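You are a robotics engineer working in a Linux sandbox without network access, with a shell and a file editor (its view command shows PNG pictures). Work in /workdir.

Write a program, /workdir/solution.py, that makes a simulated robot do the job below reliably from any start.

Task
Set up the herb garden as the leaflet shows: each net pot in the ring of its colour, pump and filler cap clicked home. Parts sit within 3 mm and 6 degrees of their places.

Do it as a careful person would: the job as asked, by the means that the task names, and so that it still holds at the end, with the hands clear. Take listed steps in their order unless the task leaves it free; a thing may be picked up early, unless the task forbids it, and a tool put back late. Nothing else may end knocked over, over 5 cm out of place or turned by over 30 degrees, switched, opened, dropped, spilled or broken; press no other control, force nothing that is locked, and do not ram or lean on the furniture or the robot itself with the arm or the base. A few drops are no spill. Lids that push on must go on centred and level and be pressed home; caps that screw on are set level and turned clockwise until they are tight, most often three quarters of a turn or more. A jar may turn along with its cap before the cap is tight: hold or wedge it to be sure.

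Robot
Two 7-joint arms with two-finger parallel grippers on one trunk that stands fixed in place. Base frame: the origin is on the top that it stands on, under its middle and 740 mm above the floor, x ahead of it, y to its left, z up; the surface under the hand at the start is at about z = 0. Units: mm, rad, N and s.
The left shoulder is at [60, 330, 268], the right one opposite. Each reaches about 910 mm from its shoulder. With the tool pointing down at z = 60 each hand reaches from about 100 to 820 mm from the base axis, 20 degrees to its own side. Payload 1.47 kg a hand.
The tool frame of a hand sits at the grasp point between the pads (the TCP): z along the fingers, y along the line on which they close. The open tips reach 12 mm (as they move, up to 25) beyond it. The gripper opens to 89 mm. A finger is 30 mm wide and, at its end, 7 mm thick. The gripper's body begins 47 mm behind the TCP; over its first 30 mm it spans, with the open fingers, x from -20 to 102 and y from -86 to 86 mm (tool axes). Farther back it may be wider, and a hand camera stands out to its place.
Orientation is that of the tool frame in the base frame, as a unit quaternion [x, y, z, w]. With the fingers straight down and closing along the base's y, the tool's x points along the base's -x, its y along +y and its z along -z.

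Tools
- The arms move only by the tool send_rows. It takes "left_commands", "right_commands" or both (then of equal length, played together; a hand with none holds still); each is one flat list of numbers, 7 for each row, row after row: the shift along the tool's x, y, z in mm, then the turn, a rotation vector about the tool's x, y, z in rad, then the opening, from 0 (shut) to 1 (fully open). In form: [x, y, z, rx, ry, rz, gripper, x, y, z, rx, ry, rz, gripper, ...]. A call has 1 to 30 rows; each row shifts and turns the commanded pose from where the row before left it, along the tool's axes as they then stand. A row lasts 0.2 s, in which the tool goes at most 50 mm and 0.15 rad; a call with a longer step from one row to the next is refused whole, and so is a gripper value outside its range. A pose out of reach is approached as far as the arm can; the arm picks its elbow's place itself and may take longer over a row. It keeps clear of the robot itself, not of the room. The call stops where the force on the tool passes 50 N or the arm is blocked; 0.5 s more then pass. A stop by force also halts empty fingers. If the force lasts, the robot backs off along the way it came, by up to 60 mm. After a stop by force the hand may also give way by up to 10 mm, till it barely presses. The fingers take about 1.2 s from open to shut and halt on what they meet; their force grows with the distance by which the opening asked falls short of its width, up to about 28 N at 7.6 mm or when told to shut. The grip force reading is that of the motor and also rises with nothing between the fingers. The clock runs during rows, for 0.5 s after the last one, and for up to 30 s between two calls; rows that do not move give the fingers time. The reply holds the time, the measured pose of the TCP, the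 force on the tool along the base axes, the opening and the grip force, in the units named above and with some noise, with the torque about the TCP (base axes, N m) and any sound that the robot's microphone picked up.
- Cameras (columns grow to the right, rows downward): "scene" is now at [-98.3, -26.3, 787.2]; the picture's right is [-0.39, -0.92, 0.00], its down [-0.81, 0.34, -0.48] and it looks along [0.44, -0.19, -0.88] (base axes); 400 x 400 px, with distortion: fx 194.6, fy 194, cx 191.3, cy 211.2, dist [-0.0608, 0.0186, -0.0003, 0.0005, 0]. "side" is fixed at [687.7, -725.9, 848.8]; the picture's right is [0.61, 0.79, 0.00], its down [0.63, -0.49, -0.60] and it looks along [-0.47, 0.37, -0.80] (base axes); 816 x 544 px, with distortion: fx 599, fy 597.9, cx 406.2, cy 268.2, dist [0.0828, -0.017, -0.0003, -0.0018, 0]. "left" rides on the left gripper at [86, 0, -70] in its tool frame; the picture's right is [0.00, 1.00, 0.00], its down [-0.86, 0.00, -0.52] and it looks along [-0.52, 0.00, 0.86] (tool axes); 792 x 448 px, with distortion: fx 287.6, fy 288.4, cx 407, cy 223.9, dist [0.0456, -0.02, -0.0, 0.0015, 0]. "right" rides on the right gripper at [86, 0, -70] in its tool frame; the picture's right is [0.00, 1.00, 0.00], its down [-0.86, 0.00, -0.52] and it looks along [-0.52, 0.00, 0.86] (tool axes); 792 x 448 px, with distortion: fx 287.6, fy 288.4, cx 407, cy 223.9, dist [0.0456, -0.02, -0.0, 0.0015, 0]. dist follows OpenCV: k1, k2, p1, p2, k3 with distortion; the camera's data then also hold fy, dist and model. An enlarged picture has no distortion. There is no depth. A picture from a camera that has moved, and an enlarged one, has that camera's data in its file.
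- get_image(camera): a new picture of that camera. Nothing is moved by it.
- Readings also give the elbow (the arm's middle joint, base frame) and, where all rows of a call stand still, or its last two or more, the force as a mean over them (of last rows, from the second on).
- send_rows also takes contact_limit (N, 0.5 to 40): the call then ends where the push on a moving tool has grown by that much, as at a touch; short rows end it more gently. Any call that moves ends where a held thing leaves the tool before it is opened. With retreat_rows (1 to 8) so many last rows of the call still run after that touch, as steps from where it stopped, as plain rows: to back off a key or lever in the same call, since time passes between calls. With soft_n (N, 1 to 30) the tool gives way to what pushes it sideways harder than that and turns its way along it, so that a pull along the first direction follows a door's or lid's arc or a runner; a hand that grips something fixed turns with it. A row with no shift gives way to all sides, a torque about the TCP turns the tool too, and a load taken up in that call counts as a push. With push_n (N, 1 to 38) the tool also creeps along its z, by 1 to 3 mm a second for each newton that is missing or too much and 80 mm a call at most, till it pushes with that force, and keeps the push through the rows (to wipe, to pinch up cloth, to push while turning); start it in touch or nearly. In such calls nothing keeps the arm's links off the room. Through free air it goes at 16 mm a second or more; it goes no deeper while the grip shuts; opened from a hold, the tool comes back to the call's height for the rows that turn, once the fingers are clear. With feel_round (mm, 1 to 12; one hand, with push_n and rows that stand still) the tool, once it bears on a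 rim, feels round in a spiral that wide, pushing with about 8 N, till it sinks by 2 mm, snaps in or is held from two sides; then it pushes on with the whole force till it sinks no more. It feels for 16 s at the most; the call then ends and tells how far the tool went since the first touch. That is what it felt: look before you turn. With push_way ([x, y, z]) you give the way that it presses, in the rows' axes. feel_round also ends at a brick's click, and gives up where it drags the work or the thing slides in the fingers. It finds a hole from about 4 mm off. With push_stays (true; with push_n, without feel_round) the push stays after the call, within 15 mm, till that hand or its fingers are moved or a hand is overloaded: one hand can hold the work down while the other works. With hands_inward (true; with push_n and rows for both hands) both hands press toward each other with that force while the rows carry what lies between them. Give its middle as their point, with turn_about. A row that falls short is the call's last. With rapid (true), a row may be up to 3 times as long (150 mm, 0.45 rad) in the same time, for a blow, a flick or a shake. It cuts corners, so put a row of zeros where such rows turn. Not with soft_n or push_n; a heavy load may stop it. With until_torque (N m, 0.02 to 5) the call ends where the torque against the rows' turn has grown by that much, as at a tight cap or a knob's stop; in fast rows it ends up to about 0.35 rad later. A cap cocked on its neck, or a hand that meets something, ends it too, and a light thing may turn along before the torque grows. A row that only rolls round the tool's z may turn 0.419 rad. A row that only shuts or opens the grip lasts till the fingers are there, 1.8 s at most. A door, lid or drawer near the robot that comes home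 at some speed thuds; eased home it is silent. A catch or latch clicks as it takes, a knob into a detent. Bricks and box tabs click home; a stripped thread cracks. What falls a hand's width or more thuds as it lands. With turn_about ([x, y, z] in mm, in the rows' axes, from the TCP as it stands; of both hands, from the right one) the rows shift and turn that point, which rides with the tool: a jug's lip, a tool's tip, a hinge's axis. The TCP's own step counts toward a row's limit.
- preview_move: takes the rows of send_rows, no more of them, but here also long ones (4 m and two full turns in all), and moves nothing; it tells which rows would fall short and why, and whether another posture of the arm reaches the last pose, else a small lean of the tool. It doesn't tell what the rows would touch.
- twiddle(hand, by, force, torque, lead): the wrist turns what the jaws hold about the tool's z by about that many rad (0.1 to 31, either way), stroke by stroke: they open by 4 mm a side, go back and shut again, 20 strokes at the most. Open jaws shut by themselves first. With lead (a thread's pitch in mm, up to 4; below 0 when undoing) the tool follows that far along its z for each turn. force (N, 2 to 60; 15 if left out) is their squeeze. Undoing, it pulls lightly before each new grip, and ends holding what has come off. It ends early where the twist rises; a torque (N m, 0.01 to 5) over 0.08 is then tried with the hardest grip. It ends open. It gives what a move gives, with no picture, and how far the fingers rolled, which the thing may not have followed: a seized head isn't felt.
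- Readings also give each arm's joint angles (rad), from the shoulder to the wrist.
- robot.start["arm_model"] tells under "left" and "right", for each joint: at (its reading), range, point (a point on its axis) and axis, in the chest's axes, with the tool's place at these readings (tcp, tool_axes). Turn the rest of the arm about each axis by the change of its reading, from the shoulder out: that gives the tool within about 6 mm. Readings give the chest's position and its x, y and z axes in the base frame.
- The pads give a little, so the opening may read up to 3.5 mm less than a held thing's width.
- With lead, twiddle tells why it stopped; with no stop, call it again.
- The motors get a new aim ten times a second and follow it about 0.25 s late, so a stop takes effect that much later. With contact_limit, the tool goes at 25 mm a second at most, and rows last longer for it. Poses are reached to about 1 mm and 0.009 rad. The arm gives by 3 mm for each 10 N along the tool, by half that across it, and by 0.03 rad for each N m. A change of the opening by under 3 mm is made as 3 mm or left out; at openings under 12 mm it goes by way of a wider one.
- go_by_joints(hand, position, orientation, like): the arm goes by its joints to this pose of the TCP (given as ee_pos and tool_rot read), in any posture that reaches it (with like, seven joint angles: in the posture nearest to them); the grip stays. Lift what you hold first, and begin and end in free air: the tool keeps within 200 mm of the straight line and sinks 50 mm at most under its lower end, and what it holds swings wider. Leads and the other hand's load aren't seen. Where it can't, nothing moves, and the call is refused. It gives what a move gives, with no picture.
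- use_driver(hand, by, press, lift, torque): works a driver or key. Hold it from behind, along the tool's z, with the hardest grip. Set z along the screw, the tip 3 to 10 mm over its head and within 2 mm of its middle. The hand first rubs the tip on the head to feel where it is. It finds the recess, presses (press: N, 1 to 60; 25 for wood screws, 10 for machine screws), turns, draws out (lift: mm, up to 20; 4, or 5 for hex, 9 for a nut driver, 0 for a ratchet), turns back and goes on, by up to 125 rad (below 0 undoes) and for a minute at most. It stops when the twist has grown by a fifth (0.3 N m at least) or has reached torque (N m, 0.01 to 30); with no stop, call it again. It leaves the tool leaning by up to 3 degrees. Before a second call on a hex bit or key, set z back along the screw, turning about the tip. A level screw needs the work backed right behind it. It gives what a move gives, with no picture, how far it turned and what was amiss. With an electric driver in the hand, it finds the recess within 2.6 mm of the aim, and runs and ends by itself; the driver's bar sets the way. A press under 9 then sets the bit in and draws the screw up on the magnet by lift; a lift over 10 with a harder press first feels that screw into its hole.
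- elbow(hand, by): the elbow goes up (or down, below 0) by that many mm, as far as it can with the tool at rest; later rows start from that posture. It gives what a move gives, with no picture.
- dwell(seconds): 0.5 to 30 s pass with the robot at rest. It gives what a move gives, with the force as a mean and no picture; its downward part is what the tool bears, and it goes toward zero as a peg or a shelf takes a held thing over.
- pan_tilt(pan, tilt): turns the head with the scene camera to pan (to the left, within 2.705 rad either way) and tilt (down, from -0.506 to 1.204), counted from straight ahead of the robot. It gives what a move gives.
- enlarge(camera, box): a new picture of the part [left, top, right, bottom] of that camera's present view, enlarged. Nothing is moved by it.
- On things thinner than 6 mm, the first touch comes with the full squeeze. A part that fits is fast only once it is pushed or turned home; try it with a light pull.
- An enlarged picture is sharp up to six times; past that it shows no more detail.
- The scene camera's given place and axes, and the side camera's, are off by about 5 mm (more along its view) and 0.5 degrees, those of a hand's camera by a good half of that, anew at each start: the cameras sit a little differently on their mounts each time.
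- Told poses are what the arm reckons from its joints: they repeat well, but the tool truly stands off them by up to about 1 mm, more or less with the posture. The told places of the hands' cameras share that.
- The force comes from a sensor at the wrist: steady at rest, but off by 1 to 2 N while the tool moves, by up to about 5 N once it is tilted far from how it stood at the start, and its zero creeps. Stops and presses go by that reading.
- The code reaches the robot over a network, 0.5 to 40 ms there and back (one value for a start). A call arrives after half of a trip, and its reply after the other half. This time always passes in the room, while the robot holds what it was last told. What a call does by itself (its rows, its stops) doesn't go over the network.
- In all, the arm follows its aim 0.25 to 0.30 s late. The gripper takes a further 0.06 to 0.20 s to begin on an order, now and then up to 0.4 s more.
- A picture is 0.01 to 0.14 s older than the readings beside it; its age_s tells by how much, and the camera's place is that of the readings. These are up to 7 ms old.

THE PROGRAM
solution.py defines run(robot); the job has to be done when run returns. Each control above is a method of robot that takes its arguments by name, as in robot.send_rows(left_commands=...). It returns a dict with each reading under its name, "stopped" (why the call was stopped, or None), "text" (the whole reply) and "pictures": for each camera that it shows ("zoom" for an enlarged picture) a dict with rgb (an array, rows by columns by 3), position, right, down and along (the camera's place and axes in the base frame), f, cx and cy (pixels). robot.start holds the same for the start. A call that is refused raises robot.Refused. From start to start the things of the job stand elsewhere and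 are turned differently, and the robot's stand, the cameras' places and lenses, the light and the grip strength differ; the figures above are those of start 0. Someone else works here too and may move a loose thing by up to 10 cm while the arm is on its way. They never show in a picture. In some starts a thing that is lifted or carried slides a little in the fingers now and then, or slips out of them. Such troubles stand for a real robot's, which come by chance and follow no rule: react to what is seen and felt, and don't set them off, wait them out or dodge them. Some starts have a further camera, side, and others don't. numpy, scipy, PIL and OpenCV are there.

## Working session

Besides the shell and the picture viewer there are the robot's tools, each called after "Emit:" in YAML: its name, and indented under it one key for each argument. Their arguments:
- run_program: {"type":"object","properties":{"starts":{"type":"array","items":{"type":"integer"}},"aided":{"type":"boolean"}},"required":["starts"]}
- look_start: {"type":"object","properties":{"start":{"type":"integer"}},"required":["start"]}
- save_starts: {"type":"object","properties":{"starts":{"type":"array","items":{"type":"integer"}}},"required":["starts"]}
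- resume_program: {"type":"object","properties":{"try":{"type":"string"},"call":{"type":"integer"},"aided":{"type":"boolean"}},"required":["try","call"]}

Start 0 reads:
time_s: 0.0
left_ee_pos: [319.2, -27.3, 365.7]
left_tool_rot: [0.0, 1.0, 0.0, 0.0]
left_force: [0.0, 0.0, 0.0]
left_ft_torque: [0.0, 0.0, 0.0]
left_gripper_width: 88.8
left_grip_force: 0.2
left_joint angles: [0.621, -0.124, 0.295, 1.777, 0.037, 1.484, -2.229]
left_elbow: [62.0, 310.1, 565.1]
right_ee_pos: [68.8, -730.7, 277.1]
right_tool_rot: [-0.001, 1.0, -0.001, -0.001]
right_force: [0.0, 0.0, 0.0]
right_ft_torque: [0.0, 0.0, 0.0]
right_gripper_width: 88.8
right_grip_force: 0.2
right_joint angles: [-1.546, -0.26, -0.002, 2.169, -0.002, 1.23, 1.592]
right_elbow: [58.9, -306.2, 565.1]
chest position: [-0.1, -0.0, 268.0]
chest axes: [[1.0, 0.0, 0.0], [0.0, 1.0, 0.0], [0.0, 0.0, 1.0]]
head pan, tilt: [-0.401, 1.066]
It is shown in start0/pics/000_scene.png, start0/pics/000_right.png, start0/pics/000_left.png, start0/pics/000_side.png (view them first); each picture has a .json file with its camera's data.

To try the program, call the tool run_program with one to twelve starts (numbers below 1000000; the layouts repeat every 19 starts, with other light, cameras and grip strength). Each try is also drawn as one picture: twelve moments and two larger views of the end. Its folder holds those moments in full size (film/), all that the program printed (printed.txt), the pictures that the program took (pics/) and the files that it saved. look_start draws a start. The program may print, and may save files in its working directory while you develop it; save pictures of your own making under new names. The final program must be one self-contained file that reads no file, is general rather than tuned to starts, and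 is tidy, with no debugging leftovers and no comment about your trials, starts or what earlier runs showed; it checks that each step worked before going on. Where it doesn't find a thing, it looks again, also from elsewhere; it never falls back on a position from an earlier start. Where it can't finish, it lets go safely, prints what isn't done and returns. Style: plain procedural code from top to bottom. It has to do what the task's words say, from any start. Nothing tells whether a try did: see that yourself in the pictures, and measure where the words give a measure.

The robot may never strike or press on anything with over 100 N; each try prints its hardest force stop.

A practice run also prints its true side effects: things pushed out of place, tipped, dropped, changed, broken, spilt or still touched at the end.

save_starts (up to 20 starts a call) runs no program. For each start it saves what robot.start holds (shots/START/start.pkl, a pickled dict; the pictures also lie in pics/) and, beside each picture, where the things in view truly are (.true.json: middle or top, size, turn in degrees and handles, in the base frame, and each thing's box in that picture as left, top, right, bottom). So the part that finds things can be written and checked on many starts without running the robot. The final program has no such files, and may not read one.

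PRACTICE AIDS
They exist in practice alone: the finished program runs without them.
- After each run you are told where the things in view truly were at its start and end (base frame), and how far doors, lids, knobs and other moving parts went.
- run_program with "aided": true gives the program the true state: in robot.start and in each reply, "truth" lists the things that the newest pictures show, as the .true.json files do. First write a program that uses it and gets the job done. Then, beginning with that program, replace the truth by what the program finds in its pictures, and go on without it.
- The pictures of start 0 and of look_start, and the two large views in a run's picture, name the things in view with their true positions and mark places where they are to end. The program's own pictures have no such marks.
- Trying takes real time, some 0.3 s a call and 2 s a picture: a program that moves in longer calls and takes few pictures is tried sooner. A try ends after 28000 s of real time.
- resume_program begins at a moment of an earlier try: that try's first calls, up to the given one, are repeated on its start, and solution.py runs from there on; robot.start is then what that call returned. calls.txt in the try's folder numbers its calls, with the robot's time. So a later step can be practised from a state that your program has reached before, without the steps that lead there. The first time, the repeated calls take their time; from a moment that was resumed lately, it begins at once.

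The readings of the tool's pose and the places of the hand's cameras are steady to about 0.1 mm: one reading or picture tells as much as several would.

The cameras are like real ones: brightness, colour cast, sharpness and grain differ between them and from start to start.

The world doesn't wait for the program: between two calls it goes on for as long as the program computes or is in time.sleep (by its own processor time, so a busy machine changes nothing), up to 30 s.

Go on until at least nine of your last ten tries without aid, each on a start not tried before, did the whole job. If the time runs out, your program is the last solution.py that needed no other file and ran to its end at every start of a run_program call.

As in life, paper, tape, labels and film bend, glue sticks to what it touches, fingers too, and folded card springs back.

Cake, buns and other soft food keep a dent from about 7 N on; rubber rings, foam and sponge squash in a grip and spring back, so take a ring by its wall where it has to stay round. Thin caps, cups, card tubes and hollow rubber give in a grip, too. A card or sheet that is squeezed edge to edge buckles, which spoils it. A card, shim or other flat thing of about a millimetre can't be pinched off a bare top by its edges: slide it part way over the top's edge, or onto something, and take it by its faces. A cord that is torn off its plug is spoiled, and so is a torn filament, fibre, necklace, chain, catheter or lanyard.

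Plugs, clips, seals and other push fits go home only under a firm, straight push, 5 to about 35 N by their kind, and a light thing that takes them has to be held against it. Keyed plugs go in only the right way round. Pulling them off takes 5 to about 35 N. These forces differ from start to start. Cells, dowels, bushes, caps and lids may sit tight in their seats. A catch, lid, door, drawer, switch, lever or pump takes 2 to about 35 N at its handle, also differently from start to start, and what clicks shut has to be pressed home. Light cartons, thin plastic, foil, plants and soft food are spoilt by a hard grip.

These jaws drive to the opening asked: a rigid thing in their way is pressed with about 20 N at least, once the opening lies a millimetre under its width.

```bash
cd /workdir; ls -laR . | head -50; cat start0/pics/*.json | head -150; nproc; python3 -V
```

```text
.:
total 16
drwxr-xr-x  4 agent agent 4096 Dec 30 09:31 .
drwxr-xr-x 22 root  root  4096 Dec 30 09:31 ..
drwxr-xr-x  2 agent agent 4096 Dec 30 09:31 pics
drwxr-xr-x  3 agent agent 4096 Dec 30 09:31 start0

./pics:
total 8
drwxr-xr-x 2 agent agent 4096 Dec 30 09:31 .
drwxr-xr-x 4 agent agent 4096 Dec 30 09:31 ..

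./start0:
total 12
drwxr-xr-x 3 agent agent 4096 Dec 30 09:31 .
drwxr-xr-x 4 agent agent 4096 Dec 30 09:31 ..
drwxr-xr-x 2 agent agent 4096 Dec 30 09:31 pics

./start0/pics:
total 1996
drwxr-xr-x 2 agent agent   4096 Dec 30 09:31 .
drwxr-xr-x 3 agent agent   4096 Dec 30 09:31 ..
-rw-r--r-- 1 agent agent    264 Jan  1  1970 000_left.json
-rw-r--r-- 1 agent agent 528121 Jan  1  1970 000_left.png
-rw-r--r-- 1 agent agent    268 Jan  1  1970 000_right.json
-rw-r--r-- 1 agent agent 557085 Jan  1  1970 000_right.png
-rw-r--r-- 1 agent agent    275 Jan  1  1970 000_scene.json
-rw-r--r-- 1 agent agent 258162 Jan  1  1970 000_scene.png
-rw-r--r-- 1 agent agent    273 Jan  1  1970 000_side.json
-rw-r--r-- 1 agent agent 664391 Jan  1  1970 000_side.png
{"position": [233.8, -27.6, 435.2], "right": [0.001, 1.0, -0.0013], "down": [0.8566, -0.0002, 0.516], "along": [0.516, -0.0016, -0.8566], "f": 287.6, "cx": 407.0, "cy": 223.9, "fy": 288.4, "dist": [0.0456, -0.02, -0.0, 0.0015, 0], "model": "radial", "age_s": 0.05}{"position": [-17.0, -730.6, 346.7], "right": [-0.0001, 1.0, -0.0024], "down": [0.8572, 0.0013, 0.5149], "along": [0.5149, -0.002, -0.8572], "f": 287.6, "cx": 407.0, "cy": 223.9, "fy": 288.4, "dist": [0.0456, -0.02, -0.0, 0.0015, 0], "model": "radial", "age_s": 0.049}{"position": [-98.3, -26.3, 787.2], "right": [-0.3914, -0.9202, 0.0], "down": [-0.8056, 0.3426, -0.4834], "along": [0.4448, -0.1892, -0.8754], "f": 194.6, "cx": 191.3, "cy": 211.2, "fy": 194.0, "dist": [-0.0608, 0.0186, -0.0003, 0.0005, 0], "model": "radial", "age_s": 0.034}{"position": [687.7, -725.9, 848.8], "right": [0.6141, 0.7892, 0.0], "down": [0.6318, -0.4916, -0.5993], "along": [-0.473, 0.3681, -0.8005], "f": 599.0, "cx": 406.2, "cy": 268.2, "fy": 597.9, "dist": [0.0828, -0.017, -0.0003, -0.0018, 0], "model":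 "radial", "age_s": 0.034}2
Python 3.13.15
```

View /workdir/start0/pics/000_scene.png

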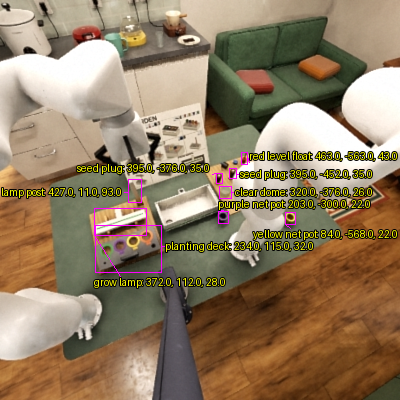

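View /workdir/start0/pics/000_right.png

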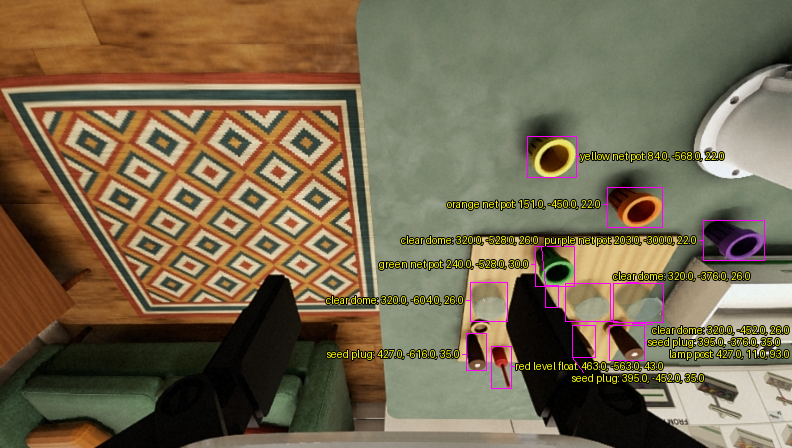

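View /workdir/start0/pics/000_left.png

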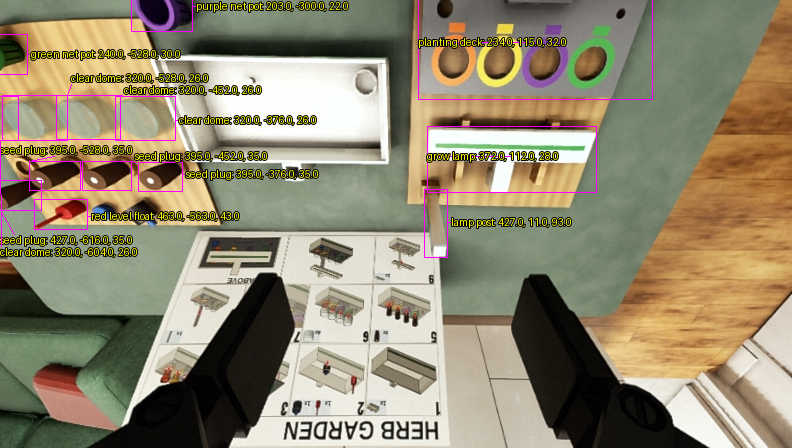

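View /workdir/start0/pics/000_side.png

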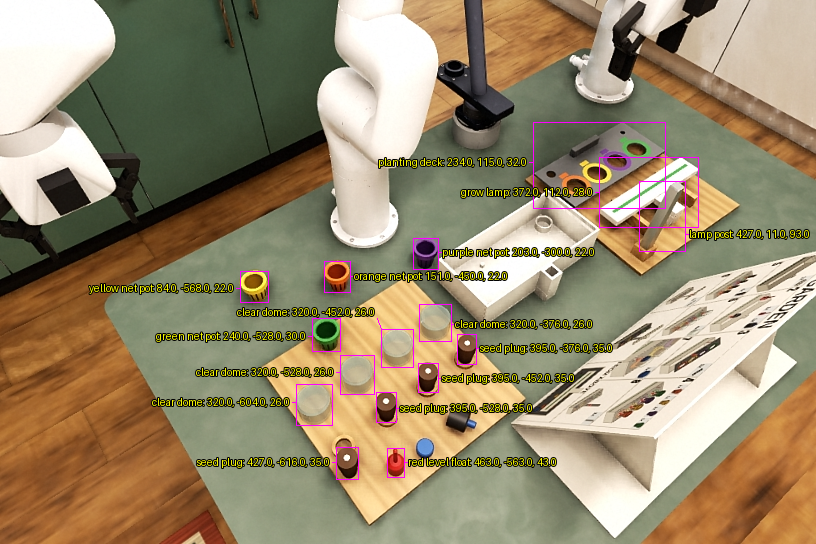

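Emit:
save_starts:
  starts: [0,1,2,3,4,5,6,7,8,9,10,11,12,13,14,15,16,17,18]

```text
shots/0: start.pkl, pics/000_scene.true.json, pics/000_right.true.json, pics/000_left.true.json, pics/000_side.true.json
shots/1: start.pkl, pics/000_scene.true.json, pics/000_right.true.json, pics/000_left.true.json, pics/000_side.true.json
shots/2: start.pkl, pics/000_scene.true.json, pics/000_right.true.json, pics/000_left.true.json, pics/000_side.true.json
shots/3: start.pkl, pics/000_scene.true.json, pics/000_right.true.json, pics/000_left.true.json, pics/000_side.true.json
shots/4: start.pkl, pics/000_scene.true.json, pics/000_right.true.json, pics/000_left.true.json, pics/000_side.true.json
shots/5: start.pkl, pics/000_scene.true.json, pics/000_right.true.json, pics/000_left.true.json, pics/000_side.true.json
shots/6: start.pkl, pics/000_scene.true.json, pics/000_right.true.json, pics/000_left.true.json, pics/000_side.true.json
shots/7: start.pkl, pics/000_scene.true.json, pics/000_right.true.json, pics/000_left.true.json, pics/000_side.true.json
shots/8: start.pkl, pics/000_scene.true.json, pics/000_right.true.json, pics/000_left.true.json, pics/000_side.true.json
shots/9: start.pkl, pics/000_scene.true.json, pics/000_right.true.json, pics/000_left.true.json, pics/000_side.true.json
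shots/10: start.pkl, pics/000_scene.true.json, pics/000_right.true.json, pics/000_left.true.json, pics/000_side.true.json
shots/11: start.pkl, pics/000_scene.true.json, pics/000_right.true.json, pics/000_left.true.json, pics/000_side.true.json
shots/12: start.pkl, pics/000_scene.true.json, pics/000_right.true.json, pics/000_left.true.json, pics/000_side.true.json
shots/13: start.pkl, pics/000_scene.true.json, pics/000_right.true.json, pics/000_left.true.json, pics/000_side.true.json
shots/14: start.pkl, pics/000_scene.true.json, pics/000_right.true.json, pics/000_left.true.json, pics/000_side.true.json
shots/15: start.pkl, pics/000_scene.true.json, pics/000_right.true.json, pics/000_left.true.json, pics/000_side.true.json
shots/16: start.pkl, pics/000_scene.true.json, pics/000_right.true.json, pics/000_left.true.json, pics/000_side.true.json
shots/17: start.pkl, pics/000_scene.true.json, pics/000_right.true.json, pics/000_left.true.json, pics/000_side.true.json
shots/18: start.pkl, pics/000_scene.true.json, pics/000_right.true.json, pics/000_left.true.json, pics/000_side.true.json
```

```bash
cd /workdir; ls -R shots | head -40; cat shots/0/pics/*side*.true.json
```

```text
shots:
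0
1
10
11
12
13
14
15
16
17
18
2
3
4
5
6
7
8
9

shots/0:
pics
start.pkl

shots/0/pics:
000_left.json
000_left.png
000_left.true.json
000_right.json
000_right.png
000_right.true.json
000_scene.json
000_scene.png
000_scene.true.json
000_side.json
000_side.png
000_side.true.json

shots/1:
{"time_s": 0.0, "things": [{"name": "red level float", "centre": [463.0, -563.0, 43.0], "size": [24.0, 24.0, 70.0], "yaw": -177.0, "tilt": 0, "foot_top_z": [8.0, 78.0], "box": [387, 448, 404, 477]}, {"name": "planting deck", "centre": [234.0, 115.0, 32.0], "size": [250.0, 110.0, 23.0], "yaw": -91.0, "tilt": 0, "foot_top_z": [20.0, 43.0], "box": [533, 122, 665, 208]}, {"name": "green net pot", "centre": [240.0, -528.0, 30.0], "size": [42.0, 40.0, 44.0], "yaw": -90.0, "tilt": 0, "foot_top_z": [8.0, 52.0], "box": [312, 318, 340, 351]}, {"name": "seed plug", "centre": [395.0, -376.0, 35.0], "size": [28.0, 28.0, 54.0], "yaw": -90.0, "tilt": 0, "foot_top_z": [8.0, 62.0], "box": [457, 334, 476, 364]}, {"name": "clear dome", "centre": [320.0, -376.0, 26.0], "size": [50.0, 50.0, 36.0], "yaw": -90.0, "tilt": 0, "foot_top_z": [8.0, 44.0], "box": [419, 304, 451, 341]}, {"name": "purple net pot", "centre": [203.0, -300.0, 22.0], "size": [42.0, 40.0, 44.0], "yaw": -4.0, "tilt": 0, "foot_top_z": [0.0, 44.0], "box": [413, 238, 438, 269]}, {"name": "seed plug", "centre": [395.0, -452.0, 35.0], "size": [28.0, 28.0, 54.0], "yaw": -90.0, "tilt": 0, "foot_top_z": [8.0, 62.0], "box": [418, 363, 438, 392]}, {"name": "clear dome", "centre": [320.0, -452.0, 26.0], "size": [50.0, 50.0, 36.0], "yaw": -90.0, "tilt": 0, "foot_top_z": [8.0, 44.0], "box": [381, 329, 413, 367]}, {"name": "yellow net pot", "centre": [84.0, -568.0, 22.0], "size": [42.0, 40.0, 44.0], "yaw": -175.0, "tilt": 0, "foot_top_z": [0.0, 44.0], "box":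 [240, 271, 268, 302]}, {"name": "seed plug", "centre": [395.0, -528.0, 35.0], "size": [28.0, 28.0, 54.0], "yaw": -90.0, "tilt": 0, "foot_top_z": [8.0, 62.0], "box": [376, 392, 396, 422]}, {"name": "clear dome", "centre": [320.0, -528.0, 26.0], "size": [50.0, 50.0, 36.0], "yaw": -90.0, "tilt": 0, "foot_top_z": [8.0, 44.0], "box": [340, 355, 374, 395]}, {"name": "orange net pot", "centre": [151.0, -450.0, 22.0], "size": [42.0, 40.0, 44.0], "yaw": 162.0, "tilt": 0, "foot_top_z": [0.0, 44.0], "box": [324, 261, 350, 292]}, {"name": "seed plug", "centre": [427.0, -616.0, 35.0], "size": [28.0, 28.0, 54.0], "yaw": 32.0, "tilt": 0, "foot_top_z": [8.0, 62.0], "box": [336, 447, 358, 479]}, {"name": "clear dome", "centre": [320.0, -604.0, 26.0], "size": [50.0, 50.0, 36.0], "yaw": -90.0, "tilt": 0, "foot_top_z": [8.0, 44.0], "box": [296, 384, 332, 425]}, {"name": "lamp post", "centre": [427.0, 11.0, 93.0], "size": [16.0, 16.0, 170.0], "yaw": -91.0, "tilt": 0, "foot_top_z": [8.0, 178.0], "box": [639, 181, 685, 251]}, {"name": "grow lamp", "centre": [372.0, 112.0, 28.0], "size": [220.0, 88.0, 38.0], "yaw": -91.0, "tilt": 0, "foot_top_z": [9.0, 47.0], "box": [599, 157, 698, 227]}]}
```

```bash
cd /workdir; cat > t1.py <<'E'
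import pickle, json, glob
from PIL import Image
import numpy as np
s=pickle.load(open('shots/0/start.pkl','rb'))
for k,v in s.items():
    if k=='pictures':
        for c,p in v.items(): print(c,{a:(b.shape if hasattr(b,'shape') else b) for a,b in p.items()})
    else: print(k,repr(v)[:2500])
ims=[Image.open(f'shots/{i}/pics/000_side.png') for i in range(19)]
for j in range(0,19,6):
    W=Image.new('RGB',(816*2,544*3))
    for k,im in enumerate(ims[j:j+6]): W.paste(im,((k%2)*816,(k//2)*544))
    W.save(f'pics/m{j}.png')
E
python3 t1.py
```

```text
stopped None
text 'time_s: 0.0\nleft_ee_pos: [319.2, -27.3, 365.7]\nleft_tool_rot: [0.0, 1.0, 0.0, 0.0]\nleft_force: [0.0, 0.0, 0.0]\nleft_ft_torque: [0.0, 0.0, 0.0]\nleft_gripper_width: 88.8\nleft_grip_force: 0.2\nleft_joint angles: [0.621, -0.124, 0.295, 1.777, 0.037, 1.484, -2.229]\nleft_elbow: [62.0, 310.1, 565.1]\nright_ee_pos: [68.8, -730.7, 277.1]\nright_tool_rot: [-0.001, 1.0, -0.001, -0.001]\nright_force: [0.0, 0.0, 0.0]\nright_ft_torque: [0.0, 0.0, 0.0]\nright_gripper_width: 88.8\nright_grip_force: 0.2\nright_joint angles: [-1.546, -0.26, -0.002, 2.169, -0.002, 1.23, 1.592]\nright_elbow: [58.9, -306.2, 565.1]\nchest position: [-0.1, -0.0, 268.0]\nchest axes: [[1.0, 0.0, 0.0], [0.0, 1.0, 0.0], [0.0, 0.0, 1.0]]\nhead pan, tilt: [-0.401, 1.066]'
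time_s 0.0
left_ee_pos [319.2, -27.3, 365.7]
left_tool_rot [0.0, 1.0, 0.0, 0.0]
left_force [0.0, 0.0, 0.0]
left_ft_torque [0.0, 0.0, 0.0]
left_gripper_width 88.8
left_grip_force 0.2
left_joint angles [0.621, -0.124, 0.295, 1.777, 0.037, 1.484, -2.229]
left_elbow [62.0, 310.1, 565.1]
right_ee_pos [68.8, -730.7, 277.1]
right_tool_rot [-0.001, 1.0, -0.001, -0.001]
right_force [0.0, 0.0, 0.0]
right_ft_torque [0.0, 0.0, 0.0]
right_gripper_width 88.8
right_grip_force 0.2
right_joint angles [-1.546, -0.26, -0.002, 2.169, -0.002, 1.23, 1.592]
right_elbow [58.9, -306.2, 565.1]
chest position [-0.1, -0.0, 268.0]
chest axes [[1.0, 0.0, 0.0], [0.0, 1.0, 0.0], [0.0, 0.0, 1.0]]
head pan, tilt [-0.401, 1.066]
scene {'position': (3,), 'right': (3,), 'down': (3,), 'along': (3,), 'f': 194.6, 'cx': 191.3, 'cy': 211.2, 'fy': 194.0, 'dist': (5,), 'model': 'radial', 'age_s': 0.034, 'rgb': (400, 400, 3)}
right {'position': (3,), 'right': (3,), 'down': (3,), 'along': (3,), 'f': 287.6, 'cx': 407.0, 'cy': 223.9, 'fy': 288.4, 'dist': (5,), 'model': 'radial', 'age_s': 0.049, 'rgb': (448, 792, 3)}
left {'position': (3,), 'right': (3,), 'down': (3,), 'along': (3,), 'f': 287.6, 'cx': 407.0, 'cy': 223.9, 'fy': 288.4, 'dist': (5,), 'model': 'radial', 'age_s': 0.05, 'rgb': (448, 792, 3)}
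side {'position': (3,), 'right': (3,), 'down': (3,), 'along': (3,), 'f': 599.0, 'cx': 406.2, 'cy': 268.2, 'fy': 597.9, 'dist': (5,), 'model': 'radial', 'age_s': 0.034, 'rgb': (544, 816, 3)}
arm_model {'left': {'at': [0.62204, -0.12409, 0.29548, 1.7764, 0.03595, 1.48423, -2.22913], 'range': [[-3.05433, 3.05433], [-2.02458, 2.05949], [-3.05433, 3.05433], [-0.05236, 3.15905], [-3.05433, 3.05433], [-1.65806, 3.10669], [-3.05433, 3.05433]], 'point': [[60.0, 330.0, 0.0], [60.0, 330.0, 0.0], [30.5, 351.1, 290.8], [62.1, 309.7, 297.0], [272.8, 32.8, 344.5], [272.8, 32.8, 344.5], [319.3, -27.3, 247.4]], 'axis': [[0.0, 0.0, -1.0], [0.5827, 0.8127, 0.0], [0.1006, -0.0721, -0.9923], [0.7922, 0.6091, 0.0361], [-0.6097, 0.7879, 0.0867], [0.7909, 0.612, 0.0002], [0.0, -0.0003, 1.0]], 'slides': [False, False, False, False, False, False, False], 'tcp': [319.3, -27.2, 97.6], 'tool_axes': [[-1.0, -0.0003, 0.0], [-0.0003, 1.0, 0.0003], [0.0, 0.0003, -1.0]]}, 'right': {'at': [-1.54636, -0.25918, -0.00192, 2.16892, -0.00192, 1.23116, 1.59244], 'range': [[-3.05433, 3.05433], [-2.02458, 2.05949], [-3.05433, 3.05433], [-0.05236, 3.15905], [-3.05433, 3.05433], [-1.65806, 3.10669], [-3.05433, 3.05433]], 'point': [[60.0, -330.0, 0.0], [60.0, -330.0, 0.0], [58.2, -254.9, 283.2], [59.3, -305.7, 296.7], [67.2, -654.3, 256.0], [67.2, -654.3, 256.0], [68.8, -730.4, 159.0]], 'axis': [[0.0, 0.0, 1.0], [0.9997, 0.0244, 0.0], [-0.0063, 0.2563, 0.9666], [0.9997, 0.0226, 0.0005], [0.0215, -0.9429, -0.3324], [0.9997, 0.0232, -0.0013], [-0.0013, -0.0009, -1.0]], 'slides': [False, False, False, False, False, False, False], 'tcp': [68.7, -730.5, 9.2], 'tool_axes': [[-1.0, -0.0015, 0.0013], [-0.0015, 1.0, -0.0009], [-0.0013, -0.0009, -1.0]]}}
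```

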